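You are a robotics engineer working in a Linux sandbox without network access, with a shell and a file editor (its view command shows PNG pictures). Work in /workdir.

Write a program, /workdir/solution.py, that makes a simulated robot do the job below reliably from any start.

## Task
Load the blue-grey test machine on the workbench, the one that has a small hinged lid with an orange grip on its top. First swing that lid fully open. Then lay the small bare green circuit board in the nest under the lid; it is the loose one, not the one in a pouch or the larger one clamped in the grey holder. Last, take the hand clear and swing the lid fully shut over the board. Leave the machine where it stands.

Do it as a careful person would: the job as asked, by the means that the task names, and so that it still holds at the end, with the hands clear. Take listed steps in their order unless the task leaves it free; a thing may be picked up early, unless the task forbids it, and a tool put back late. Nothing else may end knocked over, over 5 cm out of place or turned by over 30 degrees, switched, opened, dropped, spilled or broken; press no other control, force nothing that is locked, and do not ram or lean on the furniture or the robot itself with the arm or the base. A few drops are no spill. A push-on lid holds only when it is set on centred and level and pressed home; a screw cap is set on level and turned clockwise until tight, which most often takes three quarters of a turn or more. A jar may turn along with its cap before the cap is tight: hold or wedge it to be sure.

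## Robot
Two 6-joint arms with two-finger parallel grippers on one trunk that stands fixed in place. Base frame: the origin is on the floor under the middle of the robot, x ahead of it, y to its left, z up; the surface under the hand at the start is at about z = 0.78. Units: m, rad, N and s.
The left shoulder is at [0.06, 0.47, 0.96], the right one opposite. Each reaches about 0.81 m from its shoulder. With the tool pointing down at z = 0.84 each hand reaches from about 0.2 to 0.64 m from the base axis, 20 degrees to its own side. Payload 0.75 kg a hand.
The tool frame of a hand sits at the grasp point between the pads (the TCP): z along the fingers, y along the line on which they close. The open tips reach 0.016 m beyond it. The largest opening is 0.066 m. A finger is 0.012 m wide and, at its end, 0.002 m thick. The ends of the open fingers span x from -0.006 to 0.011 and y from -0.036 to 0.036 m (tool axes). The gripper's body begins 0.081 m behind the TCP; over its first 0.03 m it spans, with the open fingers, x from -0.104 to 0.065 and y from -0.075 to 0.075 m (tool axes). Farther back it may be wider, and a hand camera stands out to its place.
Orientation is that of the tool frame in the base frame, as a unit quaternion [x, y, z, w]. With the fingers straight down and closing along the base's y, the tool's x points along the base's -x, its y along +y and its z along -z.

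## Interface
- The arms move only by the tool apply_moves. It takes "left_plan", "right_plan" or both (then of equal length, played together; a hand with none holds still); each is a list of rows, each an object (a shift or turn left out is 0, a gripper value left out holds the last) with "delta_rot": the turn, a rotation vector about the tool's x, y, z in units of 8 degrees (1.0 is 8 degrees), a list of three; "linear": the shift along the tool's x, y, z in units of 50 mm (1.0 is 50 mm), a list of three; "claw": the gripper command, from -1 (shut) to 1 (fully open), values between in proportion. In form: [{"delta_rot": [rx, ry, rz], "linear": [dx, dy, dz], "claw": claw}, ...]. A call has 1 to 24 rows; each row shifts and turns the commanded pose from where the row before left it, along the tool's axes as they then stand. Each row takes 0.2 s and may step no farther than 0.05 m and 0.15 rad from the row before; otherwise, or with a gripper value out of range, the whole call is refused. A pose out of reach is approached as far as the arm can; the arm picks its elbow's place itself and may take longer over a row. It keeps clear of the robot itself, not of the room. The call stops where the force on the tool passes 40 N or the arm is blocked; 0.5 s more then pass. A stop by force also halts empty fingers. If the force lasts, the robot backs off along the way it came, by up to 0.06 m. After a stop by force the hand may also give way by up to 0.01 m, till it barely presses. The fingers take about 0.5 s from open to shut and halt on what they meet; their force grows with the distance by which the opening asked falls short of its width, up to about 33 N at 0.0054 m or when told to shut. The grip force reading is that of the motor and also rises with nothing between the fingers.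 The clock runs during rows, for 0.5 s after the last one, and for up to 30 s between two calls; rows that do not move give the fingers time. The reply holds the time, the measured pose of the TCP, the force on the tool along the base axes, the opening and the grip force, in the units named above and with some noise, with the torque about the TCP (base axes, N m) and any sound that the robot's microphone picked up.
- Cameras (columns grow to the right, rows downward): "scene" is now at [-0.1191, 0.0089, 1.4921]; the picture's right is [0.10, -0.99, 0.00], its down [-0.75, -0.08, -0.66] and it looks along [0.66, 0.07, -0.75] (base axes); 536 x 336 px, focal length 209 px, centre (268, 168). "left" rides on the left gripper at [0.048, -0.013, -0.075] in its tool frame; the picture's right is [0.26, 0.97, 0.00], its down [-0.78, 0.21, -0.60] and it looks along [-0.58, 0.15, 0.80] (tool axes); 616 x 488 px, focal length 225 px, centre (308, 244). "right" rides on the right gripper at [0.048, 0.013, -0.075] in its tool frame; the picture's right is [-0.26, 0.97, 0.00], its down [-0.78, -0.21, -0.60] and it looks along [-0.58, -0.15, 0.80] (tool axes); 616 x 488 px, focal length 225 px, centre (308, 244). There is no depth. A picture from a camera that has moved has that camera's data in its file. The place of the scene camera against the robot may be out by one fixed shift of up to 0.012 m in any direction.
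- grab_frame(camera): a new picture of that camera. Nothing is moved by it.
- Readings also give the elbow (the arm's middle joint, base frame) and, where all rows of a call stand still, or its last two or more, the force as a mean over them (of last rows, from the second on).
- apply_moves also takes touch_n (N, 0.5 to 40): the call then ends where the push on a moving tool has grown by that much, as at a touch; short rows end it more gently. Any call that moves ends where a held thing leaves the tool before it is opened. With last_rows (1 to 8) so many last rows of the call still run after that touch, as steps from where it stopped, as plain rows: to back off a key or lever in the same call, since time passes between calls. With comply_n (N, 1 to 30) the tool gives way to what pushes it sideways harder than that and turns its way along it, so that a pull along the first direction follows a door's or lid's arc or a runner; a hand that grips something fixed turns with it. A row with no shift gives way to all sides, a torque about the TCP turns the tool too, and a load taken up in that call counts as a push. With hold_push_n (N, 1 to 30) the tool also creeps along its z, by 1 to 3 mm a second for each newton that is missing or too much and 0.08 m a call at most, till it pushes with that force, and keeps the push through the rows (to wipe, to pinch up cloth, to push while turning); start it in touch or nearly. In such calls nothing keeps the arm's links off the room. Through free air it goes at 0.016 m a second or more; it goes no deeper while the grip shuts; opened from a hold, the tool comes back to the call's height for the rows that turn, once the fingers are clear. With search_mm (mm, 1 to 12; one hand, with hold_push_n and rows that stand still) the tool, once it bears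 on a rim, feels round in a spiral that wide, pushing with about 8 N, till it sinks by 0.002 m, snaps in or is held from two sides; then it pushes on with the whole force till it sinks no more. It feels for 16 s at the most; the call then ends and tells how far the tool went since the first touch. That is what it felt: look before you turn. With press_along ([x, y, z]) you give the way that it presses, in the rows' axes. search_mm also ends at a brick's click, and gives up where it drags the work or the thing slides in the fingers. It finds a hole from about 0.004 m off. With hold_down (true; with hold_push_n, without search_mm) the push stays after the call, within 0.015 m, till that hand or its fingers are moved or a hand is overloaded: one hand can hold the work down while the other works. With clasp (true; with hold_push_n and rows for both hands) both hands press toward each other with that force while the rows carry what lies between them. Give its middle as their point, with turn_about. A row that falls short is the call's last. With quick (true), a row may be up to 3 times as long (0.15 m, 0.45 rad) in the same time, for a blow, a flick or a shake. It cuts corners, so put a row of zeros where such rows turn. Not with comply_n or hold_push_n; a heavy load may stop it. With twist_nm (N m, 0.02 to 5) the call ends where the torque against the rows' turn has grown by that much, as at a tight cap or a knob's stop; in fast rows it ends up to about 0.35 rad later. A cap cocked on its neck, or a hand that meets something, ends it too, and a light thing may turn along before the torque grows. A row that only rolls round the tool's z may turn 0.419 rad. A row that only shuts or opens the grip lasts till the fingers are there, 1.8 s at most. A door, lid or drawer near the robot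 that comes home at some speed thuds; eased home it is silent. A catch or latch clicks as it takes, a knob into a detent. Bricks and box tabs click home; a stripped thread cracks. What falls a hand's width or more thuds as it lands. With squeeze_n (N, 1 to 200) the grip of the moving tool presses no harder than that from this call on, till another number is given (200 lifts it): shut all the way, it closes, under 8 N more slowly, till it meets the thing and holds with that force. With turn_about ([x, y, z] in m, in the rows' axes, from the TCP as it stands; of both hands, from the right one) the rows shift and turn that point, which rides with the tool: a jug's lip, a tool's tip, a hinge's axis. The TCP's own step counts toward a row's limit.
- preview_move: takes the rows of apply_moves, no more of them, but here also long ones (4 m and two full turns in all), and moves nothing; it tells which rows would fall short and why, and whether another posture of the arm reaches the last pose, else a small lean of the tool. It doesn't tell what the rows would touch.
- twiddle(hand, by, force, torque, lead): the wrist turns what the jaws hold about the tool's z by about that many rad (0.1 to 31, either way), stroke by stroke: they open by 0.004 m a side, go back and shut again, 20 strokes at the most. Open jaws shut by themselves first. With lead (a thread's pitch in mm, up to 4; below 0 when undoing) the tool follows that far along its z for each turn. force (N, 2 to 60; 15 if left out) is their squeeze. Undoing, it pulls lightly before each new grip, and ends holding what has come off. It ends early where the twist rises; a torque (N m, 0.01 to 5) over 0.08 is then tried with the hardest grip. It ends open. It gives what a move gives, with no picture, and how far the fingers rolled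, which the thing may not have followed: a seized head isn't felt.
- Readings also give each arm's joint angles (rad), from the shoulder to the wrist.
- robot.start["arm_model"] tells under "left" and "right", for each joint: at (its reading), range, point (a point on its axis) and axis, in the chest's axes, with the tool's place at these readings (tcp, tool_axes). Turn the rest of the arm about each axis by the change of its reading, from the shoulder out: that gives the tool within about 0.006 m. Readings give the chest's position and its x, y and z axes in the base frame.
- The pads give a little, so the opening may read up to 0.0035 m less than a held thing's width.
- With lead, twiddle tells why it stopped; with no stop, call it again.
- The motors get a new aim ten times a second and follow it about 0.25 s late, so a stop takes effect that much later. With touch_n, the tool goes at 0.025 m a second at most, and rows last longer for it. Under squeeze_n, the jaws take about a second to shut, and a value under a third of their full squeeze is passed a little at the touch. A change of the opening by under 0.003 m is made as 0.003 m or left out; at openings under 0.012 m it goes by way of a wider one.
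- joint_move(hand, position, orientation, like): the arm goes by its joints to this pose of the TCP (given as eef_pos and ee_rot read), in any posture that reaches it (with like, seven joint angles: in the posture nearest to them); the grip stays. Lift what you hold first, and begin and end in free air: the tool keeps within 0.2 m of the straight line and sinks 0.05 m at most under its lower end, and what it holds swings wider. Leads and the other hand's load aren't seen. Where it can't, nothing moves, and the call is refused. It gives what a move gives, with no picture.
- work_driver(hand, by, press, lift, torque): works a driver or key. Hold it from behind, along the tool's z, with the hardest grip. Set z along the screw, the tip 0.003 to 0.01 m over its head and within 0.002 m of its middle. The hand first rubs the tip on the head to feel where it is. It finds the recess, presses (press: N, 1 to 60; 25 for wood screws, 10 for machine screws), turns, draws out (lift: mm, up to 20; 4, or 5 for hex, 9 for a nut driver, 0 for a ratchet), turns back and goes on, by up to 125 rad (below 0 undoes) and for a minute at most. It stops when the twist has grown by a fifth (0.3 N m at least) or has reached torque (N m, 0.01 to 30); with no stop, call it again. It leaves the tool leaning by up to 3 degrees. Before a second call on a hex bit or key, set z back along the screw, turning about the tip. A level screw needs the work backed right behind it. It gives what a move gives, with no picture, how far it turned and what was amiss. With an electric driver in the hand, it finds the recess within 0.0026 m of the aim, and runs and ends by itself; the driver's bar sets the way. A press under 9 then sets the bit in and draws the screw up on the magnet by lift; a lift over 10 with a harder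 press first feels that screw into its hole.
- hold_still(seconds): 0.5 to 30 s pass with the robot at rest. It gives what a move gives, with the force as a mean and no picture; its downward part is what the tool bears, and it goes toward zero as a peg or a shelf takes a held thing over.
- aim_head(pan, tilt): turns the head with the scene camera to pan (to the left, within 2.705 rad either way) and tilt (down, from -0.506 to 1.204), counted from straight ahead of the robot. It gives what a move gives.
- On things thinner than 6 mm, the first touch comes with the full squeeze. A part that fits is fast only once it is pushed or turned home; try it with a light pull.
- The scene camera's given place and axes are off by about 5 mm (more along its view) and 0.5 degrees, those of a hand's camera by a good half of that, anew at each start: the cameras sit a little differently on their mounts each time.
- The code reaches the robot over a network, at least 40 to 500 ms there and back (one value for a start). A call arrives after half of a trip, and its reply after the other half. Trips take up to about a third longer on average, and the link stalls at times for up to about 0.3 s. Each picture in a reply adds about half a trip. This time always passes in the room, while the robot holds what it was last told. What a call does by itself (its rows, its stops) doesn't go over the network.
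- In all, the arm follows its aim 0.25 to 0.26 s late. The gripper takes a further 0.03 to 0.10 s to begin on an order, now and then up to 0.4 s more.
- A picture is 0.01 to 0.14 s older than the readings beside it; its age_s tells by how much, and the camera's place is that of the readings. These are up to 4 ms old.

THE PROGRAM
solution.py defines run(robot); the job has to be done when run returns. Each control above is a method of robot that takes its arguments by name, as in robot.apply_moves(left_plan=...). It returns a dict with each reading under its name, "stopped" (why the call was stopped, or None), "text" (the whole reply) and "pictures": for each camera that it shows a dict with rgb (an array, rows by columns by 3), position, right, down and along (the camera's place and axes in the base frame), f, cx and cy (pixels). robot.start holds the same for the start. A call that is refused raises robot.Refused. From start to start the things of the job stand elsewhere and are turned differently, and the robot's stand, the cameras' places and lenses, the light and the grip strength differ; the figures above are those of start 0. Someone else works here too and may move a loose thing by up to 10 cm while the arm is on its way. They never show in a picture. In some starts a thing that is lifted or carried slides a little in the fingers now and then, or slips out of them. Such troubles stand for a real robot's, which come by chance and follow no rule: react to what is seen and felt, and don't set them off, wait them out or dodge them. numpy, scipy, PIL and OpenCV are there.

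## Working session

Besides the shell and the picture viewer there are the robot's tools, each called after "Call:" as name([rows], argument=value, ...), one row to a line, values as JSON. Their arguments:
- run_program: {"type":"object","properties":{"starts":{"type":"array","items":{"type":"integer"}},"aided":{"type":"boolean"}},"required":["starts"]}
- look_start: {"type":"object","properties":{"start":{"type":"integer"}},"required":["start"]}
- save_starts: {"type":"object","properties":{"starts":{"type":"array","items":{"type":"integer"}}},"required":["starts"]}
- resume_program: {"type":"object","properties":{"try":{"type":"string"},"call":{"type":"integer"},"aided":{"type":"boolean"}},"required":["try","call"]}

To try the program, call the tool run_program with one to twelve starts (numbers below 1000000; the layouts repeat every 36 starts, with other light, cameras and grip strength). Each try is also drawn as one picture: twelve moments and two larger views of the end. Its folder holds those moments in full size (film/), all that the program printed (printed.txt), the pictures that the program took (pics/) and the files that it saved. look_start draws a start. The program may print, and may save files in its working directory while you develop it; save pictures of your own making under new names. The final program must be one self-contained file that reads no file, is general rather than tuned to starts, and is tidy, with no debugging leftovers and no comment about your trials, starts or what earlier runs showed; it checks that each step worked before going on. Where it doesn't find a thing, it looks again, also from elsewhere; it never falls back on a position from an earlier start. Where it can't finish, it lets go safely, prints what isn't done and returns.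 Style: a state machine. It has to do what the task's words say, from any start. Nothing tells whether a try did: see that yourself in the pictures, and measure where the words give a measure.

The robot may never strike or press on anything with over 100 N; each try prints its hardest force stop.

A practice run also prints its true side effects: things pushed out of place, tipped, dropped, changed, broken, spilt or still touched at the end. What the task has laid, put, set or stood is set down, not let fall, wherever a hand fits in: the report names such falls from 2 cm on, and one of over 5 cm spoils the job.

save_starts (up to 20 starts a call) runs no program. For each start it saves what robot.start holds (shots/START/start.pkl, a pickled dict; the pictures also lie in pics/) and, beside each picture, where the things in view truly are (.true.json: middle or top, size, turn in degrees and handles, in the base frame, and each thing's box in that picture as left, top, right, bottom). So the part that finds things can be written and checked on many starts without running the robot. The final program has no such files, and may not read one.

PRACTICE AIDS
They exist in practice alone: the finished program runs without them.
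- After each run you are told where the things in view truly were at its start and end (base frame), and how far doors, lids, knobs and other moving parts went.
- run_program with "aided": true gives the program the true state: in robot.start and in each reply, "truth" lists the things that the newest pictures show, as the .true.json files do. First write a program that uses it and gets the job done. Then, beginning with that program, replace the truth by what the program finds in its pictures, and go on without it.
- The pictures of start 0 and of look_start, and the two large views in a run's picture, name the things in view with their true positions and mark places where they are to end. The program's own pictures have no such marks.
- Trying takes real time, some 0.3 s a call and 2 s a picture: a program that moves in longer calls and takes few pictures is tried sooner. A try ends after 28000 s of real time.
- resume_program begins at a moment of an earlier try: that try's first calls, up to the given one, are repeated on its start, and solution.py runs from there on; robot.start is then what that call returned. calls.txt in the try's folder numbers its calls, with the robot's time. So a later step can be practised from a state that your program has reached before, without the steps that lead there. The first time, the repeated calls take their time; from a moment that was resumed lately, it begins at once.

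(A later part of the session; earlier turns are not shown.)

Call:
run_program(starts=[216,219,222,225,228,231,234,237,240,243,246,249])

```text
start 216: the program ran to its end; ended at 176 s after 108 calls; force stops 0; side effects: none; picture: runs/022_start216/film.png
truly, at the start (base frame, m): tester lid middle [0.399, 0.002, 0.84], turned to -0.0 degrees (shut 0.0, open 95.0); radio module middle [0.413, -0.278, 0.785], turned 110.0 degrees; tester nest top [0.408, 0.002, 0.817], turned -90.0 degrees; tester power switch middle [0.428, -0.122, 0.828], turned to -0.0 degrees (shut 0.0, open 50.0); flash button middle [0.378, -0.108, 0.816], slid to -0.0 (shut 0.0, open 0.002); voltage dial middle [0.43, -0.072, 0.823], turned to 0.0 degrees (shut 0.0, open 270.0); test button middle [0.378, -0.068, 0.816], slid to -0.0 (shut 0.0, open 0.002); tester pressure plate middle [0.408, 0.002, 0.826], slid to -0.0 (shut 0.0, open 0.012); module tester middle [0.43, -0.05, 0.818], turned -90.0 degrees; clock module middle [0.38, -0.35, 0.785], turned -70.0 degrees; unsealed pouch middle [0.565, -0.23, 0.786], turned -92.0 degrees; breadboard middle [0.575, -0.153, 0.784], turned -83.0 degrees; unsealed pouch middle [0.565, -0.32, 0.786], turned -87.0 degrees; relay module middle [0.55, 0.05, 0.789], turned -102.0 degrees; relay module middle [0.56, 0.11, 0.789], turned -85.0 degrees; module tester cord middle [0.632, -0.086, 0.809]
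truly, at the end (base frame, m): tester lid middle [0.399, 0.002, 0.84], turned to 0.0 degrees (shut 0.0, open 95.0); radio module middle [0.411, 0.0, 0.822], turned 90.0 degrees; tester nest top [0.409, 0.002, 0.817], turned -90.0 degrees; clock module middle [0.38, -0.35, 0.785], turned -70.0 degrees; flash button middle [0.378, -0.108, 0.816], slid to -0.0 (shut 0.0, open 0.002); tester power switch middle [0.428, -0.123, 0.828], turned to -0.0 degrees (shut 0.0, open 50.0); test button middle [0.378, -0.068, 0.816], slid to -0.0 (shut 0.0, open 0.002); voltage dial middle [0.43, -0.073, 0.823], turned to 0.0 degrees (shut 0.0, open 270.0); unsealed pouch middle [0.565, -0.32, 0.786], turned -87.0 degrees; index card middle [0.54, -0.43, 0.78], turned -87.0 degrees; unsealed pouch middle [0.565, -0.23, 0.786], turned -92.0 degrees; motor multipack middle [0.572, 0.394, 0.793], turned -90.0 degrees; module tester middle [0.43, -0.051, 0.818], turned -90.0 degrees; tester pressure plate middle [0.409, 0.002, 0.829], slid to 0.0029 (shut 0.0, open 0.012); wifi board multipack middle [0.601, 0.269, 0.791], turned -90.0 degrees; solvent tray middle [0.52, -0.564, 0.79], turned -90.0 degrees
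truly, parts that move: tester lid turns from 0 (shut) to 95 (open) degrees: -0 at the start, -0 to 95 on the way, 0 at the end; tester power switch turns from 0 (shut) to 50 (open) degrees: -0 at the start, -0 to -0 on the way, -0 at the end; flash button slides from 0 (shut) to 2 (open) mm: -0 at the start, -0 to -0 on the way, -0 at the end; voltage dial turns from 0 (shut) to 270 (open) degrees: 0 at the start, 0 to 0 on the way, 0 at the end; test button slides from 0 (shut) to 2 (open) mm: -0 at the start, -0 to -0 on the way, -0 at the end; tester pressure plate slides from 0 (shut) to 12 (open) mm: -0 at the start, -0 to 2.9 on the way, 2.9 at the end; small carton flap turns from 0 (shut) to 88 (open) degrees: 0 at the start, 0 to 0 on the way, 0 at the end
PICK_BOARD: the board has moved
Done.

start 219: the program ran to its end; ended at 185 s after 94 calls; force stops 0; side effects: none; picture: runs/022_start219/film.png
truly, at the start (base frame, m): tester lid middle [0.399, 0.052, 0.84], turned to -0.0 degrees (shut 0.0, open 95.0); radio module middle [0.284, -0.108, 0.785], turned -136.0 degrees; tester nest top [0.408, 0.052, 0.817], turned -90.0 degrees; flash button middle [0.378, -0.058, 0.816], slid to -0.0 (shut 0.0, open 0.002); test button middle [0.378, -0.018, 0.816], slid to -0.0 (shut 0.0, open 0.002); tester power switch middle [0.428, -0.072, 0.828], turned to -0.0 degrees (shut 0.0, open 50.0); tester pressure plate middle [0.408, 0.052, 0.826], slid to -0.0 (shut 0.0, open 0.012); voltage dial middle [0.43, -0.022, 0.823], turned to 0.0 degrees (shut 0.0, open 270.0); module tester middle [0.43, 0.0, 0.818], turned -90.0 degrees; relay module middle [0.56, 0.16, 0.789], turned -85.0 degrees; relay module middle [0.55, 0.1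, 0.789], turned -102.0 degrees; clock module middle [0.38, -0.3, 0.785], turned -70.0 degrees; wifi board multipack middle [0.601, 0.319, 0.791], turned -90.0 degrees; unsealed pouch middle [0.565, -0.18, 0.786], turned -92.0 degrees; breadboard middle [0.575, -0.103, 0.784], turned -83.0 degrees; motor multipack middle [0.572, 0.444, 0.793], turned -90.0 degrees
truly, at the end (base frame, m): tester lid middle [0.398, 0.055, 0.84], turned to 0.0 degrees (shut 0.0, open 95.0); radio module middle [0.409, 0.054, 0.822], turned 89.0 degrees; tester nest top [0.407, 0.055, 0.817], turned -91.0 degrees; clock module middle [0.38, -0.3, 0.785], turned -70.0 degrees; flash button middle [0.376, -0.055, 0.816], slid to -0.0 (shut 0.0, open 0.002); tester power switch middle [0.426, -0.069, 0.828], turned to -0.0 degrees (shut 0.0, open 50.0); index card middle [0.54, -0.38, 0.78], turned -87.0 degrees; tester pressure plate middle [0.407, 0.055, 0.829], slid to 0.0029 (shut 0.0, open 0.012); unsealed pouch middle [0.565, -0.27, 0.786], turned -87.0 degrees; test button middle [0.376, -0.015, 0.816], slid to -0.0 (shut 0.0, open 0.002); voltage dial middle [0.428, -0.019, 0.823], turned to 0.0 degrees (shut 0.0, open 270.0); solvent tray middle [0.52, -0.514, 0.79], turned -90.0 degrees; unsealed pouch middle [0.565, -0.18, 0.786], turned -92.0 degrees; motor multipack middle [0.572, 0.444, 0.793], turned -90.0 degrees; wifi board multipack middle [0.601, 0.319, 0.791], turned -90.0 degrees; relay module middle [0.56, 0.16, 0.789], turned -85.0 degrees
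truly, parts that move: tester lid turns from 0 (shut) to 95 (open) degrees: -0 at the start, -0 to 95 on the way, 0 at the end; flash button slides from 0 (shut) to 2 (open) mm: -0 at the start, -0 to -0 on the way, -0 at the end; test button slides from 0 (shut) to 2 (open) mm: -0 at the start, -0 to -0 on the way, -0 at the end; tester power switch turns from 0 (shut) to 50 (open) degrees: -0 at the start, -0 to -0 on the way, -0 at the end; tester pressure plate slides from 0 (shut) to 12 (open) mm: -0 at the start, -0 to 2.9 on the way, 2.9 at the end; voltage dial turns from 0 (shut) to 270 (open) degrees: 0 at the start, 0 to 0 on the way, 0 at the end
Done.

start 222: the program ran to its end; ended at 172 s after 96 calls; force stops 0; side effects: none; picture: runs/022_start222/film.png
truly, at the start (base frame, m): tester lid middle [0.449, 0.052, 0.84], turned to -0.0 degrees (shut 0.0, open 95.0); radio module middle [0.396, -0.249, 0.785], turned 89.0 degrees; tester nest top [0.458, 0.052, 0.817], turned -90.0 degrees; flash button middle [0.428, -0.058, 0.816], slid to -0.0 (shut 0.0, open 0.002); tester power switch middle [0.478, -0.072, 0.828], turned to -0.0 degrees (shut 0.0, open 50.0); voltage dial middle [0.48, -0.022, 0.823], turned to 0.0 degrees (shut 0.0, open 270.0); tester pressure plate middle [0.458, 0.052, 0.826], slid to -0.0 (shut 0.0, open 0.012); module tester middle [0.48, 0.0, 0.818], turned -90.0 degrees; clock module middle [0.43, -0.3, 0.785], turned -70.0 degrees; unsealed pouch middle [0.615, -0.18, 0.786], turned -92.0 degrees; breadboard middle [0.625, -0.103, 0.784], turned -83.0 degrees; unsealed pouch middle [0.615, -0.27, 0.786], turned -87.0 degrees; relay multipack middle [0.624, 0.787, 0.792], turned -90.0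 degrees; module tester cord middle [0.682, -0.036, 0.809]; index card middle [0.59, -0.38, 0.78], turned -87.0 degrees; humidity sensor pouch middle [0.655, 0.683, 0.787], turned -90.0 degrees
truly, at the end (base frame, m): tester lid middle [0.449, 0.054, 0.84], turned to -0.0 degrees (shut 0.0, open 95.0); tester nest top [0.458, 0.054, 0.817], turned -90.0 degrees; clock module middle [0.43, -0.3, 0.785], turned -70.0 degrees; flash button middle [0.427, -0.056, 0.816], slid to -0.0 (shut 0.0, open 0.002); tester pressure plate middle [0.458, 0.054, 0.829], slid to 0.0029 (shut 0.0, open 0.012); tester power switch middle [0.477, -0.07, 0.828], turned to -0.0 degrees (shut 0.0, open 50.0); index card middle [0.59, -0.38, 0.78], turned -87.0 degrees; test button middle [0.427, -0.016, 0.816], slid to -0.0 (shut 0.0, open 0.002); unsealed pouch middle [0.615, -0.27, 0.786], turned -87.0 degrees; voltage dial middle [0.479, -0.02, 0.823], turned to 0.0 degrees (shut 0.0, open 270.0); solvent tray middle [0.57, -0.514, 0.79], turned -90.0 degrees; unsealed pouch middle [0.615, -0.18, 0.786], turned -92.0 degrees; motor multipack middle [0.622, 0.444, 0.793], turned -90.0 degrees; module tester middle [0.48, 0.002, 0.818], turned -90.0 degrees
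truly, parts that move: tester lid turns from 0 (shut) to 95 (open) degrees: -0 at the start, -0 to 95 on the way, -0 at the end; flash button slides from 0 (shut) to 2 (open) mm: -0 at the start, -0 to -0 on the way, -0 at the end; tester power switch turns from 0 (shut) to 50 (open) degrees: -0 at the start, -0 to -0 on the way, -0 at the end; voltage dial turns from 0 (shut) to 270 (open) degrees: 0 at the start, 0 to 0 on the way, 0 at the end; tester pressure plate slides from 0 (shut) to 12 (open) mm: -0 at the start, -0 to 2.9 on the way, 2.9 at the end; test button slides from 0 (shut) to 2 (open) mm: -0 at the start, -0 to -0 on the way, -0 at the end; small carton flap turns from 0 (shut) to 88 (open) degrees: 0 at the start, 0 to 0 on the way, 0 at the end
Done.

start 225: the program ran to its end; ended at 243 s after 125 calls; force stops 0; side effects: none; picture: runs/022_start225/film.png
truly, at the start (base frame, m): tester lid middle [0.399, 0.052, 0.84], turned to -0.0 degrees (shut 0.0, open 95.0); radio module middle [0.453, -0.195, 0.785], turned -76.0 degrees; tester nest top [0.408, 0.052, 0.817], turned -90.0 degrees; tester pressure plate middle [0.408, 0.052, 0.826], slid to -0.0 (shut 0.0, open 0.012); test button middle [0.378, -0.018, 0.816], slid to -0.0 (shut 0.0, open 0.002); voltage dial middle [0.43, -0.022, 0.823], turned to 0.0 degrees (shut 0.0, open 270.0); module tester middle [0.43, 0.0, 0.818], turned -90.0 degrees; flash button middle [0.378, -0.058, 0.816], slid to -0.0 (shut 0.0, open 0.002); tester power switch middle [0.428, -0.072, 0.828], turned to -0.0 degrees (shut 0.0, open 50.0); relay module middle [0.55, 0.1, 0.789], turned -102.0 degrees; relay module middle [0.56, 0.16, 0.789], turned -85.0 degrees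; clock module middle [0.38, -0.3, 0.785], turned -70.0 degrees; wifi board multipack middle [0.601, 0.319, 0.791], turned -90.0 degrees; unsealed pouch middle [0.565, -0.18, 0.786], turned -92.0 degrees; module tester cord middle [0.632, -0.036, 0.809]; breadboard middle [0.575, -0.103, 0.784], turned -83.0 degrees
truly, at the end (base frame, m): tester lid middle [0.399, 0.052, 0.84], turned to 0.0 degrees (shut 0.0, open 95.0); radio module middle [0.408, 0.05, 0.822], turned -90.0 degrees; tester nest top [0.408, 0.052, 0.817], turned -90.0 degrees; clock module middle [0.38, -0.3, 0.785], turned -70.0 degrees; tester power switch middle [0.428, -0.072, 0.828], turned to -0.0 degrees (shut 0.0, open 50.0); flash button middle [0.378, -0.058, 0.816], slid to -0.0 (shut 0.0, open 0.002); index card middle [0.54, -0.38, 0.78], turned -87.0 degrees; tester pressure plate middle [0.408, 0.052, 0.829], slid to 0.0029 (shut 0.0, open 0.012); unsealed pouch middle [0.565, -0.27, 0.786], turned -87.0 degrees; test button middle [0.378, -0.018, 0.816], slid to -0.0 (shut 0.0, open 0.002); solvent tray middle [0.52, -0.514, 0.79], turned -90.0 degrees; unsealed pouch middle [0.565, -0.18, 0.786], turned -92.0 degrees; motor multipack middle [0.572, 0.444, 0.793], turned -90.0 degrees; wifi board multipack middle [0.601, 0.319, 0.791], turned -90.0 degrees; voltage dial middle [0.43, -0.022, 0.823], turned to 0.0 degrees (shut 0.0, open 270.0); relay module middle [0.56, 0.16, 0.789], turned -85.0 degrees
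truly, parts that move: tester lid turns from 0 (shut) to 95 (open) degrees: -0 at the start, -0 to 95 on the way, 0 at the end; tester pressure plate slides from 0 (shut) to 12 (open) mm: -0 at the start, -0 to 2.9 on the way, 2.9 at the end; test button slides from 0 (shut) to 2 (open) mm: -0 at the start, -0 to -0 on the way, -0 at the end; voltage dial turns from 0 (shut) to 270 (open) degrees: 0 at the start, 0 to 0 on the way, 0 at the end; flash button slides from 0 (shut) to 2 (open) mm: -0 at the start, -0 to -0 on the way, -0 at the end; tester power switch turns from 0 (shut) to 50 (open) degrees: -0 at the start, -0 to -0 on the way, -0 at the end; small carton flap turns from 0 (shut) to 88 (open) degrees: 0 at the start, 0 to 0 on the way, 0 at the end
PASS_BOARD: the right arm was stopped: stopped in row 15 (right hand): the held thing left the tool; the commanded pose is now the measured one
PASS_BOARD: the right arm was stopped: stopped in row 4 (right hand): the held thing left the tool; the commanded pose is now the measured one
PASS_BOARD: the right arm was stopped: stopped in row 6 (right hand): the held thing left the tool; the commanded pose is now the measured one
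Done.

start 228: the program ran to its end; ended at 178 s after 96 calls; force stops 0; side effects: none; picture: runs/022_start228/film.png
truly, at the start (base frame, m): tester lid middle [0.399, 0.102, 0.84], turned to -0.0 degrees (shut 0.0, open 95.0); radio module middle [0.396, -0.107, 0.785], turned -31.0 degrees; tester nest top [0.408, 0.102, 0.817], turned -90.0 degrees; flash button middle [0.378, -0.008, 0.816], slid to -0.0 (shut 0.0, open 0.002); tester power switch middle [0.428, -0.022, 0.828], turned to -0.0 degrees (shut 0.0, open 50.0); test button middle [0.378, 0.032, 0.816], slid to -0.0 (shut 0.0, open 0.002); tester pressure plate middle [0.408, 0.102, 0.826], slid to -0.0 (shut 0.0, open 0.012); voltage dial middle [0.43, 0.028, 0.823], turned to 0.0 degrees (shut 0.0, open 270.0); module tester middle [0.43, 0.05, 0.818], turned -90.0 degrees; clock module middle [0.38, -0.25, 0.785], turned -70.0 degrees; relay module middle [0.56, 0.21, 0.789], turned -85.0 degrees; relay module middle [0.55, 0.15, 0.789], turned -102.0 degrees; unsealed pouch middle [0.565, -0.13, 0.786], turned -92.0 degrees; breadboard middle [0.575, -0.053, 0.784], turned -83.0 degrees; wifi board multipack middle [0.601, 0.369, 0.791], turned -90.0 degrees; unsealed pouch middle [0.565, -0.22, 0.786], turned -87.0 degrees
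truly, at the end (base frame, m): tester lid middle [0.399, 0.102, 0.84], turned to 0.0 degrees (shut 0.0, open 95.0); tester nest top [0.408, 0.102, 0.817], turned -90.0 degrees; clock module middle [0.38, -0.25, 0.785], turned -70.0 degrees; tester pressure plate middle [0.408, 0.102, 0.829], slid to 0.0029 (shut 0.0, open 0.012); index card middle [0.54, -0.33, 0.78], turned -87.0 degrees; solvent tray middle [0.52, -0.464, 0.79], turned -90.0 degrees; test button middle [0.378, 0.032, 0.816], slid to -0.0 (shut 0.0, open 0.002); unsealed pouch middle [0.565, -0.22, 0.786], turned -87.0 degrees; module tester middle [0.43, 0.05, 0.818], turned -90.0 degrees; voltage dial middle [0.43, 0.028, 0.823], turned to 0.0 degrees (shut 0.0, open 270.0); relay module middle [0.56, 0.21, 0.789], turned -85.0 degrees; tester power switch middle [0.428, -0.022, 0.828], turned to -0.0 degrees (shut 0.0, open 50.0); flash button middle [0.378, -0.008, 0.816], slid to -0.0 (shut 0.0, open 0.002); wifi board multipack middle [0.601, 0.369, 0.791], turned -90.0 degrees; clamped circuit board middle [0.6, -0.45, 0.796], turned -90.0 degrees; unsealed pouch middle [0.565, -0.13, 0.786], turned -92.0 degrees
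truly, parts that move: tester lid turns from 0 (shut) to 95 (open) degrees: -0 at the start, -0 to 95 on the way, 0 at the end; flash button slides from 0 (shut) to 2 (open) mm: -0 at the start, -0 to -0 on the way, -0 at the end; tester power switch turns from 0 (shut) to 50 (open) degrees: -0 at the start, -0 to -0 on the way, -0 at the end; test button slides from 0 (shut) to 2 (open) mm: -0 at the start, -0 to -0 on the way, -0 at the end; tester pressure plate slides from 0 (shut) to 12 (open) mm: -0 at the start, -0 to 2.9 on the way, 2.9 at the end; voltage dial turns from 0 (shut) to 270 (open) degrees: 0 at the start, 0 to 0 on the way, 0 at the end; small carton flap turns from 0 (shut) to 88 (open) degrees: 0 at the start, 0 to 0 on the way, 0 at the end; sealer arm turns from -28 (shut) to 0 (open) degrees: -28 at the start, -28 to -28 on the way, -28 at the end
Done.

start 231: the program ran to its end; ended at 253 s after 125 calls; force stops 0; side effects: none; picture: runs/022_start231/film.png
truly, at the start (base frame, m): tester lid middle [0.449, 0.052, 0.84], turned to -0.0 degrees (shut 0.0, open 95.0); radio module middle [0.503, -0.172, 0.785], turned -155.0 degrees; tester nest top [0.458, 0.052, 0.817], turned -90.0 degrees; tester pressure plate middle [0.458, 0.052, 0.826], slid to -0.0 (shut 0.0, open 0.012); flash button middle [0.428, -0.058, 0.816], slid to -0.0 (shut 0.0, open 0.002); test button middle [0.428, -0.018, 0.816], slid to -0.0 (shut 0.0, open 0.002); voltage dial middle [0.48, -0.022, 0.823], turned to 0.0 degrees (shut 0.0, open 270.0); module tester middle [0.48, 0.0, 0.818], turned -90.0 degrees; relay module middle [0.61, 0.16, 0.789], turned -85.0 degrees; relay module middle [0.6, 0.1, 0.789], turned -102.0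 degrees; clock module middle [0.43, -0.3, 0.785], turned -70.0 degrees; wifi board multipack middle [0.651, 0.319, 0.791], turned -90.0 degrees; motor multipack middle [0.622, 0.444, 0.793], turned -90.0 degrees
truly, at the end (base frame, m): tester lid middle [0.447, 0.053, 0.84], turned to 0.0 degrees (shut 0.0, open 95.0); tester nest top [0.457, 0.053, 0.817], turned -90.0 degrees; clock module middle [0.43, -0.3, 0.785], turned -70.0 degrees; flash button middle [0.427, -0.057, 0.816], slid to -0.0 (shut 0.0, open 0.002); tester pressure plate middle [0.457, 0.053, 0.829], slid to 0.0029 (shut 0.0, open 0.012); tester power switch middle [0.477, -0.071, 0.828], turned to -0.0 degrees (shut 0.0, open 50.0); test button middle [0.427, -0.017, 0.816], slid to -0.0 (shut 0.0, open 0.002); index card middle [0.59, -0.38, 0.78], turned -87.0 degrees; unsealed pouch middle [0.615, -0.27, 0.786], turned -87.0 degrees; voltage dial middle [0.479, -0.021, 0.823], turned to 0.0 degrees (shut 0.0, open 270.0); solvent tray middle [0.57, -0.514, 0.79], turned -90.0 degrees
truly, parts that move: tester lid turns from 0 (shut) to 95 (open) degrees: -0 at the start, -0 to 95 on the way, 0 at the end; tester pressure plate slides from 0 (shut) to 12 (open) mm: -0 at the start, -0 to 2.9 on the way, 2.9 at the end; flash button slides from 0 (shut) to 2 (open) mm: -0 at the start, -0 to -0 on the way, -0 at the end; test button slides from 0 (shut) to 2 (open) mm: -0 at the start, -0 to -0 on the way, -0 at the end; voltage dial turns from 0 (shut) to 270 (open) degrees: 0 at the start, 0 to 0 on the way, 0 at the end; tester power switch turns from 0 (shut) to 50 (open) degrees: -0 at the start, -0 to -0 on the way, -0 at the end; small carton flap turns from 0 (shut) to 88 (open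) degrees: 0 at the start, 0 to 0 on the way, 0 at the end
PICK_BOARD: the board is not where it was
PASS_BOARD: the right arm was stopped: stopped in row 21 (right hand): the held thing left the tool; the commanded pose is now the measured one
Done.

start 234: the program ran to its end; ended at 180 s after 113 calls; force stops 1, the hardest at 40 N; side effects: none; picture: runs/022_start234/film.png
truly, at the start (base frame, m): tester lid middle [0.449, 0.002, 0.84], turned to -0.0 degrees (shut 0.0, open 95.0); radio module middle [0.337, -0.249, 0.785], turned -110.0 degrees; tester nest top [0.458, 0.002, 0.817], turned -90.0 degrees; flash button middle [0.428, -0.108, 0.816], slid to -0.0 (shut 0.0, open 0.002); tester power switch middle [0.478, -0.122, 0.828], turned to -0.0 degrees (shut 0.0, open 50.0); test button middle [0.428, -0.068, 0.816], slid to -0.0 (shut 0.0, open 0.002); voltage dial middle [0.48, -0.072, 0.823], turned to 0.0 degrees (shut 0.0, open 270.0); tester pressure plate middle [0.458, 0.002, 0.826], slid to -0.0 (shut 0.0, open 0.012); module tester middle [0.48, -0.05, 0.818], turned -90.0 degrees; clock module middle [0.43, -0.35, 0.785], turned -70.0 degrees; unsealed pouch middle [0.615, -0.23, 0.786], turned -92.0 degrees; breadboard middle [0.625, -0.153, 0.784], turned -83.0 degrees; unsealed pouch middle [0.615, -0.32, 0.786], turned -87.0 degrees; relay module middle [0.6, 0.05, 0.789], turned -102.0 degrees; relay module middle [0.61, 0.11, 0.789], turned -85.0 degrees; module tester cord middle [0.682, -0.086, 0.809]
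truly, at the end (base frame, m): tester lid middle [0.449, 0.004, 0.84], turned to 0.0 degrees (shut 0.0, open 95.0); tester nest top [0.458, 0.004, 0.817], turned -91.0 degrees; clock module middle [0.43, -0.35, 0.785], turned -70.0 degrees; flash button middle [0.426, -0.105, 0.816], slid to -0.0 (shut 0.0, open 0.002); tester power switch middle [0.476, -0.12, 0.828], turned to -0.0 degrees (shut 0.0, open 50.0); test button middle [0.427, -0.065, 0.816], slid to -0.0 (shut 0.0, open 0.002); voltage dial middle [0.479, -0.07, 0.823], turned to 0.0 degrees (shut 0.0, open 270.0); unsealed pouch middle [0.615, -0.32, 0.786], turned -87.0 degrees; index card middle [0.59, -0.43, 0.78], turned -87.0 degrees; tester pressure plate middle [0.458, 0.004, 0.829], slid to 0.0029 (shut 0.0, open 0.012); module tester middle [0.479, -0.048, 0.818], turned -91.0 degrees; unsealed pouch middle [0.615, -0.23, 0.786], turned -92.0 degrees; motor multipack middle [0.622, 0.394, 0.793], turned -90.0 degrees
truly, parts that move: tester lid turns from 0 (shut) to 95 (open) degrees: -0 at the start, -0 to 95 on the way, 0 at the end; flash button slides from 0 (shut) to 2 (open) mm: -0 at the start, -0 to -0 on the way, -0 at the end; tester power switch turns from 0 (shut) to 50 (open) degrees: -0 at the start, -0 to -0 on the way, -0 at the end; test button slides from 0 (shut) to 2 (open) mm: -0 at the start, -0 to -0 on the way, -0 at the end; voltage dial turns from 0 (shut) to 270 (open) degrees: 0 at the start, 0 to 0 on the way, 0 at the end; tester pressure plate slides from 0 (shut) to 12 (open) mm: -0 at the start, -0 to 2.9 on the way, 2.9 at the end
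OPEN_LID: the left arm was stopped: stopped in row 3 (left hand): the force on the tool passed its limit at 40 N (the readings are from after the stop); the commanded pose is now the measured one
Done.

start 237: the program ran to its end; ended at 165 s after 95 calls; force stops 0; side effects: none; picture: runs/022_start237/film.png
truly, at the start (base frame, m): tester lid middle [0.399, 0.052, 0.84], turned to -0.0 degrees (shut 0.0, open 95.0); radio module middle [0.409, -0.202, 0.785], turned -20.0 degrees; tester nest top [0.408, 0.052, 0.817], turned -90.0 degrees; tester pressure plate middle [0.408, 0.052, 0.826], slid to -0.0 (shut 0.0, open 0.012); test button middle [0.378, -0.018, 0.816], slid to -0.0 (shut 0.0, open 0.002); voltage dial middle [0.43, -0.022, 0.823], turned to 0.0 degrees (shut 0.0, open 270.0); module tester middle [0.43, 0.0, 0.818], turned -90.0 degrees; tester power switch middle [0.428, -0.072, 0.828], turned to -0.0 degrees (shut 0.0, open 50.0); flash button middle [0.378, -0.058, 0.816], slid to -0.0 (shut 0.0, open 0.002); clock module middle [0.38, -0.3, 0.785], turned -70.0 degrees; relay module middle [0.55, 0.1, 0.789], turned -102.0 degrees; relay module middle [0.56, 0.16, 0.789], turned -85.0 degrees; unsealed pouch middle [0.565, -0.18, 0.786], turned -92.0 degrees; unsealed pouch middle [0.565, -0.27, 0.786], turned -87.0 degrees; breadboard middle [0.575, -0.103, 0.784], turned -83.0 degrees; module tester cord middle [0.632, -0.036, 0.809]
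truly, at the end (base frame, m): tester lid middle [0.398, 0.053, 0.84], turned to 0.0 degrees (shut 0.0, open 95.0); tester nest top [0.407, 0.053, 0.817], turned -90.0 degrees; clock module middle [0.38, -0.3, 0.785], turned -70.0 degrees; flash button middle [0.377, -0.057, 0.816], slid to -0.0 (shut 0.0, open 0.002); tester power switch middle [0.428, -0.071, 0.828], turned to -0.0 degrees (shut 0.0, open 50.0); tester pressure plate middle [0.407, 0.053, 0.829], slid to 0.0029 (shut 0.0, open 0.012); index card middle [0.54, -0.38, 0.78], turned -87.0 degrees; unsealed pouch middle [0.565, -0.27, 0.786], turned -87.0 degrees; test button middle [0.377, -0.017, 0.816], slid to -0.0 (shut 0.0, open 0.002); solvent tray middle [0.52, -0.514, 0.79], turned -90.0 degrees; unsealed pouch middle [0.565, -0.18, 0.786], turned -92.0 degrees; voltage dial middle [0.429, -0.021, 0.823], turned to 0.0 degrees (shut 0.0, open 270.0); motor multipack middle [0.572, 0.444, 0.793], turned -90.0 degrees; wifi board multipack middle [0.601, 0.319, 0.791], turned -90.0 degrees; relay module middle [0.56, 0.16, 0.789], turned -85.0 degrees; module tester middle [0.429, 0.001, 0.818], turned -90.0 degrees
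truly, parts that move: tester lid turns from 0 (shut) to 95 (open) degrees: -0 at the start, -0 to 95 on the way, 0 at the end; tester pressure plate slides from 0 (shut) to 12 (open) mm: -0 at the start, -0 to 2.9 on the way, 2.9 at the end; test button slides from 0 (shut) to 2 (open) mm: -0 at the start, -0 to -0 on the way, -0 at the end; voltage dial turns from 0 (shut) to 270 (open) degrees: 0 at the start, 0 to 0 on the way, 0 at the end; tester power switch turns from 0 (shut) to 50 (open) degrees: -0 at the start, -0 to -0 on the way, -0 at the end; flash button slides from 0 (shut) to 2 (open) mm: -0 at the start, -0 to -0 on the way, -0 at the end; small carton flap turns from 0 (shut) to 88 (open) degrees: 0 at the start, 0 to 0 on the way, 0 at the end
Done.

start 240: the program ran to its end; ended at 195 s after 94 calls; force stops 0; side effects: none; picture: runs/022_start240/film.png
truly, at the start (base frame, m): tester lid middle [0.399, 0.102, 0.84], turned to -0.0 degrees (shut 0.0, open 95.0); radio module middle [0.39, -0.149, 0.785], turned -3.0 degrees; tester nest top [0.408, 0.102, 0.817], turned -90.0 degrees; tester power switch middle [0.428, -0.022, 0.828], turned to -0.0 degrees (shut 0.0, open 50.0); flash button middle [0.378, -0.008, 0.816], slid to -0.0 (shut 0.0, open 0.002); test button middle [0.378, 0.032, 0.816], slid to -0.0 (shut 0.0, open 0.002); voltage dial middle [0.43, 0.028, 0.823], turned to 0.0 degrees (shut 0.0, open 270.0); module tester middle [0.43, 0.05, 0.818], turned -90.0 degrees; tester pressure plate middle [0.408, 0.102, 0.826], slid to -0.0 (shut 0.0, open 0.012); clock module middle [0.38, -0.25, 0.785], turned -70.0 degrees; unsealed pouch middle [0.565, -0.13, 0.786], turned -92.0 degrees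; breadboard middle [0.575, -0.053, 0.784], turned -83.0 degrees; unsealed pouch middle [0.565, -0.22, 0.786], turned -87.0 degrees; module tester cord middle [0.632, 0.014, 0.809]; relay module middle [0.55, 0.15, 0.789], turned -102.0 degrees; relay module middle [0.56, 0.21, 0.789], turned -85.0 degrees
truly, at the end (base frame, m): tester lid middle [0.398, 0.102, 0.84], turned to 0.0 degrees (shut 0.0, open 95.0); tester nest top [0.407, 0.102, 0.817], turned -90.0 degrees; clock module middle [0.38, -0.25, 0.785], turned -70.0 degrees; tester pressure plate middle [0.407, 0.102, 0.829], slid to 0.0029 (shut 0.0, open 0.012); index card middle [0.54, -0.33, 0.78], turned -87.0 degrees; solvent tray middle [0.52, -0.464, 0.79], turned -90.0 degrees; test button middle [0.377, 0.032, 0.816], slid to -0.0 (shut 0.0, open 0.002); unsealed pouch middle [0.565, -0.22, 0.786], turned -87.0 degrees; relay module middle [0.56, 0.21, 0.789], turned -85.0 degrees; module tester middle [0.429, 0.05, 0.818], turned -90.0 degrees; flash button middle [0.377, -0.008, 0.816], slid to -0.0 (shut 0.0, open 0.002); tester power switch middle [0.428, -0.022, 0.828], turned to -0.0 degrees (shut 0.0, open 50.0); voltage dial middle [0.429, 0.028, 0.823], turned to 0.0 degrees (shut 0.0, open 270.0); wifi board multipack middle [0.601, 0.369, 0.791], turned -90.0 degrees; motor multipack middle [0.572, 0.494, 0.793], turned -90.0 degrees; unsealed pouch middle [0.565, -0.13, 0.786], turned -92.0 degrees
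truly, parts that move: tester lid turns from 0 (shut) to 95 (open) degrees: -0 at the start, -0 to 95 on the way, 0 at the end; tester power switch turns from 0 (shut) to 50 (open) degrees: -0 at the start, -0 to -0 on the way, -0 at the end; flash button slides from 0 (shut) to 2 (open) mm: -0 at the start, -0 to -0 on the way, -0 at the end; test button slides from 0 (shut) to 2 (open) mm: -0 at the start, -0 to -0 on the way, -0 at the end; voltage dial turns from 0 (shut) to 270 (open) degrees: 0 at the start, 0 to 0 on the way, 0 at the end; tester pressure plate slides from 0 (shut) to 12 (open) mm: -0 at the start, -0 to 2.9 on the way, 2.9 at the end; small carton flap turns from 0 (shut) to 88 (open) degrees: 0 at the start, 0 to 0 on the way, 0 at the end; sealer arm turns from -28 (shut) to 0 (open) degrees: -28 at the start, -28 to -28 on the way, -28 at the end
Done.

start 243: the program ran to its end; ended at 178 s after 109 calls; force stops 0; side effects: none; picture: runs/022_start243/film.png
truly, at the start (base frame, m): tester lid middle [0.399, 0.002, 0.84], turned to -0.0 degrees (shut 0.0, open 95.0); radio module middle [0.313, -0.256, 0.785], turned 134.0 degrees; tester nest top [0.408, 0.002, 0.817], turned -90.0 degrees; flash button middle [0.378, -0.108, 0.816], slid to -0.0 (shut 0.0, open 0.002); test button middle [0.378, -0.068, 0.816], slid to -0.0 (shut 0.0, open 0.002); voltage dial middle [0.43, -0.072, 0.823], turned to 0.0 degrees (shut 0.0, open 270.0); tester pressure plate middle [0.408, 0.002, 0.826], slid to -0.0 (shut 0.0, open 0.012); module tester middle [0.43, -0.05, 0.818], turned -90.0 degrees; clock module middle [0.38, -0.35, 0.785], turned -70.0 degrees; unsealed pouch middle [0.565, -0.23, 0.786], turned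 -92.0 degrees; breadboard middle [0.575, -0.153, 0.784], turned -83.0 degrees; unsealed pouch middle [0.565, -0.32, 0.786], turned -87.0 degrees; module tester cord middle [0.632, -0.086, 0.809]; relay module middle [0.55, 0.05, 0.789], turned -102.0 degrees; relay module middle [0.56, 0.11, 0.789], turned -85.0 degrees; index card middle [0.54, -0.43, 0.78], turned -87.0 degrees
truly, at the end (base frame, m): tester lid middle [0.401, 0.002, 0.84], turned to -0.0 degrees (shut 0.0, open 95.0); radio module middle [0.413, 0.0, 0.822], turned 90.0 degrees; tester nest top [0.41, 0.002, 0.817], turned -91.0 degrees; clock module middle [0.38, -0.35, 0.785], turned -70.0 degrees; flash button middle [0.378, -0.108, 0.816], slid to -0.0 (shut 0.0, open 0.002); tester power switch middle [0.428, -0.122, 0.828], turned to -0.0 degrees (shut 0.0, open 50.0); test button middle [0.379, -0.068, 0.816], slid to -0.0 (shut 0.0, open 0.002); voltage dial middle [0.431, -0.073, 0.823], turned to 0.0 degrees (shut 0.0, open 270.0); unsealed pouch middle [0.565, -0.32, 0.786], turned -87.0 degrees; index card middle [0.54, -0.43, 0.78], turned -87.0 degrees; motor multipack middle [0.572, 0.394, 0.793], turned -90.0 degrees; unsealed pouch middle [0.565, -0.23, 0.786], turned -92.0 degrees; tester pressure plate middle [0.41, 0.002, 0.829], slid to 0.0029 (shut 0.0, open 0.012); module tester middle [0.431, -0.051, 0.818], turned -91.0 degrees; wifi board multipack middle [0.601, 0.269, 0.791], turned -90.0 degrees; solvent tray middle [0.52, -0.564, 0.79], turned -90.0 degrees
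truly, parts that move: tester lid turns from 0 (shut) to 95 (open) degrees: -0 at the start, -0 to 95 on the way, -0 at the end; flash button slides from 0 (shut) to 2 (open) mm: -0 at the start, -0 to -0 on the way, -0 at the end; test button slides from 0 (shut) to 2 (open) mm: -0 at the start, -0 to -0 on the way, -0 at the end; voltage dial turns from 0 (shut) to 270 (open) degrees: 0 at the start, 0 to 0 on the way, 0 at the end; tester pressure plate slides from 0 (shut) to 12 (open) mm: -0 at the start, -0 to 2.9 on the way, 2.9 at the end; tester power switch turns from 0 (shut) to 50 (open) degrees: -0 at the start, -0 to -0 on the way, -0 at the end
PICK_BOARD: the board has moved
Done.

start 246: the program ran to its end; ended at 156 s after 94 calls; force stops 0; side effects: none; picture: runs/022_start246/film.png
truly, at the start (base frame, m): tester lid middle [0.399, 0.052, 0.84], turned to -0.0 degrees (shut 0.0, open 95.0); radio module middle [0.46, -0.166, 0.785], turned 71.0 degrees; tester nest top [0.408, 0.052, 0.817], turned -90.0 degrees; flash button middle [0.378, -0.058, 0.816], slid to -0.0 (shut 0.0, open 0.002); tester power switch middle [0.428, -0.072, 0.828], turned to -0.0 degrees (shut 0.0, open 50.0); test button middle [0.378, -0.018, 0.816], slid to -0.0 (shut 0.0, open 0.002); voltage dial middle [0.43, -0.022, 0.823], turned to 0.0 degrees (shut 0.0, open 270.0); module tester middle [0.43, 0.0, 0.818], turned -90.0 degrees; tester pressure plate middle [0.408, 0.052, 0.826], slid to -0.0 (shut 0.0, open 0.012); clock module middle [0.38, -0.3, 0.785], turned -70.0 degrees; unsealed pouch middle [0.565, -0.18, 0.786], turned -92.0 degrees; breadboard middle [0.575, -0.103, 0.784], turned -83.0 degrees; unsealed pouch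 middle [0.565, -0.27, 0.786], turned -87.0 degrees; module tester cord middle [0.632, -0.036, 0.809]; index card middle [0.54, -0.38, 0.78], turned -87.0 degrees; relay module middle [0.55, 0.1, 0.789], turned -102.0 degrees
truly, at the end (base frame, m): tester lid middle [0.399, 0.051, 0.84], turned to 0.0 degrees (shut 0.0, open 95.0); radio module middle [0.41, 0.05, 0.822], turned 90.0 degrees; tester nest top [0.408, 0.051, 0.817], turned -90.0 degrees; clock module middle [0.38, -0.3, 0.785], turned -70.0 degrees; flash button middle [0.378, -0.059, 0.816], slid to -0.0 (shut 0.0, open 0.002); tester power switch middle [0.429, -0.073, 0.828], turned to -0.0 degrees (shut 0.0, open 50.0); tester pressure plate middle [0.408, 0.051, 0.829], slid to 0.0029 (shut 0.0, open 0.012); index card middle [0.54, -0.38, 0.78], turned -87.0 degrees; unsealed pouch middle [0.565, -0.27, 0.786], turned -87.0 degrees; test button middle [0.378, -0.019, 0.816], slid to -0.0 (shut 0.0, open 0.002); solvent tray middle [0.52, -0.514, 0.79], turned -90.0 degrees; voltage dial middle [0.43, -0.023, 0.823], turned to 0.0 degrees (shut 0.0, open 270.0); unsealed pouch middle [0.565, -0.18, 0.786], turned -92.0 degrees; motor multipack middle [0.572, 0.444, 0.793], turned -90.0 degrees; wifi board multipack middle [0.601, 0.319, 0.791], turned -90.0 degrees; relay module middle [0.56, 0.16, 0.789], turned -85.0 degrees
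truly, parts that move: tester lid turns from 0 (shut) to 95 (open) degrees: -0 at the start, -0 to 95 on the way, 0 at the end; flash button slides from 0 (shut) to 2 (open) mm: -0 at the start, -0 to -0 on the way, -0 at the end; tester power switch turns from 0 (shut) to 50 (open) degrees: -0 at the start, -0 to -0 on the way, -0 at the end; test button slides from 0 (shut) to 2 (open) mm: -0 at the start, -0 to -0 on the way, -0 at the end; voltage dial turns from 0 (shut) to 270 (open) degrees: 0 at the start, 0 to 0 on the way, 0 at the end; tester pressure plate slides from 0 (shut) to 12 (open) mm: -0 at the start, -0 to 2.9 on the way, 2.9 at the end; small carton flap turns from 0 (shut) to 88 (open) degrees: 0 at the start, 0 to 0 on the way, 0 at the end
Done.

start 249: the program ran to its end; ended at 152 s after 91 calls; force stops 0; side effects: none; picture: runs/022_start249/film.png
truly, at the start (base frame, m): tester lid middle [0.399, 0.052, 0.84], turned to -0.0 degrees (shut 0.0, open 95.0); radio module middle [0.37, -0.158, 0.785], turned -72.0 degrees; tester nest top [0.408, 0.052, 0.817], turned -90.0 degrees; tester pressure plate middle [0.408, 0.052, 0.826], slid to -0.0 (shut 0.0, open 0.012); flash button middle [0.378, -0.058, 0.816], slid to -0.0 (shut 0.0, open 0.002); tester power switch middle [0.428, -0.072, 0.828], turned to -0.0 degrees (shut 0.0, open 50.0); test button middle [0.378, -0.018, 0.816], slid to -0.0 (shut 0.0, open 0.002); voltage dial middle [0.43, -0.022, 0.823], turned to 0.0 degrees (shut 0.0, open 270.0); module tester middle [0.43, 0.0, 0.818], turned -90.0 degrees; clock module middle [0.38, -0.3, 0.785], turned -70.0 degrees; relay module middle [0.56, 0.16, 0.789], turned -85.0 degrees; relay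 module middle [0.55, 0.1, 0.789], turned -102.0 degrees; unsealed pouch middle [0.565, -0.18, 0.786], turned -92.0 degrees; wifi board multipack middle [0.601, 0.319, 0.791], turned -90.0 degrees; breadboard middle [0.575, -0.103, 0.784], turned -83.0 degrees; unsealed pouch middle [0.565, -0.27, 0.786], turned -87.0 degrees
truly, at the end (base frame, m): tester lid middle [0.399, 0.052, 0.84], turned to 0.0 degrees (shut 0.0, open 95.0); tester nest top [0.408, 0.052, 0.817], turned -90.0 degrees; clock module middle [0.38, -0.3, 0.785], turned -70.0 degrees; tester pressure plate middle [0.408, 0.052, 0.829], slid to 0.0029 (shut 0.0, open 0.012); index card middle [0.54, -0.38, 0.78], turned -87.0 degrees; flash button middle [0.377, -0.058, 0.816], slid to -0.0 (shut 0.0, open 0.002); tester power switch middle [0.428, -0.072, 0.828], turned to -0.0 degrees (shut 0.0, open 50.0); unsealed pouch middle [0.565, -0.27, 0.786], turned -87.0 degrees; solvent tray middle [0.52, -0.514, 0.79], turned -90.0 degrees; test button middle [0.378, -0.018, 0.816], slid to -0.0 (shut 0.0, open 0.002); unsealed pouch middle [0.565, -0.18, 0.786], turned -92.0 degrees; motor multipack middle [0.572, 0.444, 0.793], turned -90.0 degrees; wifi board multipack middle [0.601, 0.319, 0.791], turned -90.0 degrees; voltage dial middle [0.43, -0.022, 0.823], turned to 0.0 degrees (shut 0.0, open 270.0); relay module middle [0.56, 0.16, 0.789], turned -85.0 degrees; module tester middle [0.43, 0.0, 0.818], turned -90.0 degrees
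truly, parts that move: tester lid turns from 0 (shut) to 95 (open) degrees: -0 at the start, -0 to 95 on the way, 0 at the end; tester pressure plate slides from 0 (shut) to 12 (open) mm: -0 at the start, -0 to 2.9 on the way, 2.9 at the end; flash button slides from 0 (shut) to 2 (open) mm: -0 at the start, -0 to -0 on the way, -0 at the end; tester power switch turns from 0 (shut) to 50 (open) degrees: -0 at the start, -0 to -0 on the way, -0 at the end; test button slides from 0 (shut) to 2 (open) mm: -0 at the start, -0 to -0 on the way, -0 at the end; voltage dial turns from 0 (shut) to 270 (open) degrees: 0 at the start, 0 to 0 on the way, 0 at the end
Done.
```

```bash
cd /workdir && md5sum solution.py dev/core.py && wc -l solution.py && ls runs | grep 022 && ls runs/022_start222 runs/022_start222/film && ls runs/022_start222/pics | grep png && cat runs/022_start222/printed.txt
```

```text
f22e8192405181402067f4a6d6680591  solution.py
f22e8192405181402067f4a6d6680591  dev/core.py
1197 solution.py
022_start216
022_start219
022_start222
022_start225
022_start228
022_start231
022_start234
022_start237
022_start240
022_start243
022_start246
022_start249
runs/022_start222:
calls.txt
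film
film.png
pics
printed.txt
solution.py

runs/022_start222/film:
00_0s.png
01_8s.png
02_26s.png
03_37s.png
04_49s.png
05_73s.png
06_84s.png
07_101s.png
08_116s.png
09_129s.png
10_160s.png
11_172s.png
000_left.png
000_right.png
000_scene.png
005_scene.png
008_left.png
010_left.png
013_left.png
024_left.png
030_left.png
033_scene.png
036_right.png
038_right.png
041_right.png
044_right.png
073_left.png
078_left.png
091_left.png
101_left.png
103_left.png
106_left.png
112_left.png
117_left.png
Done.
```

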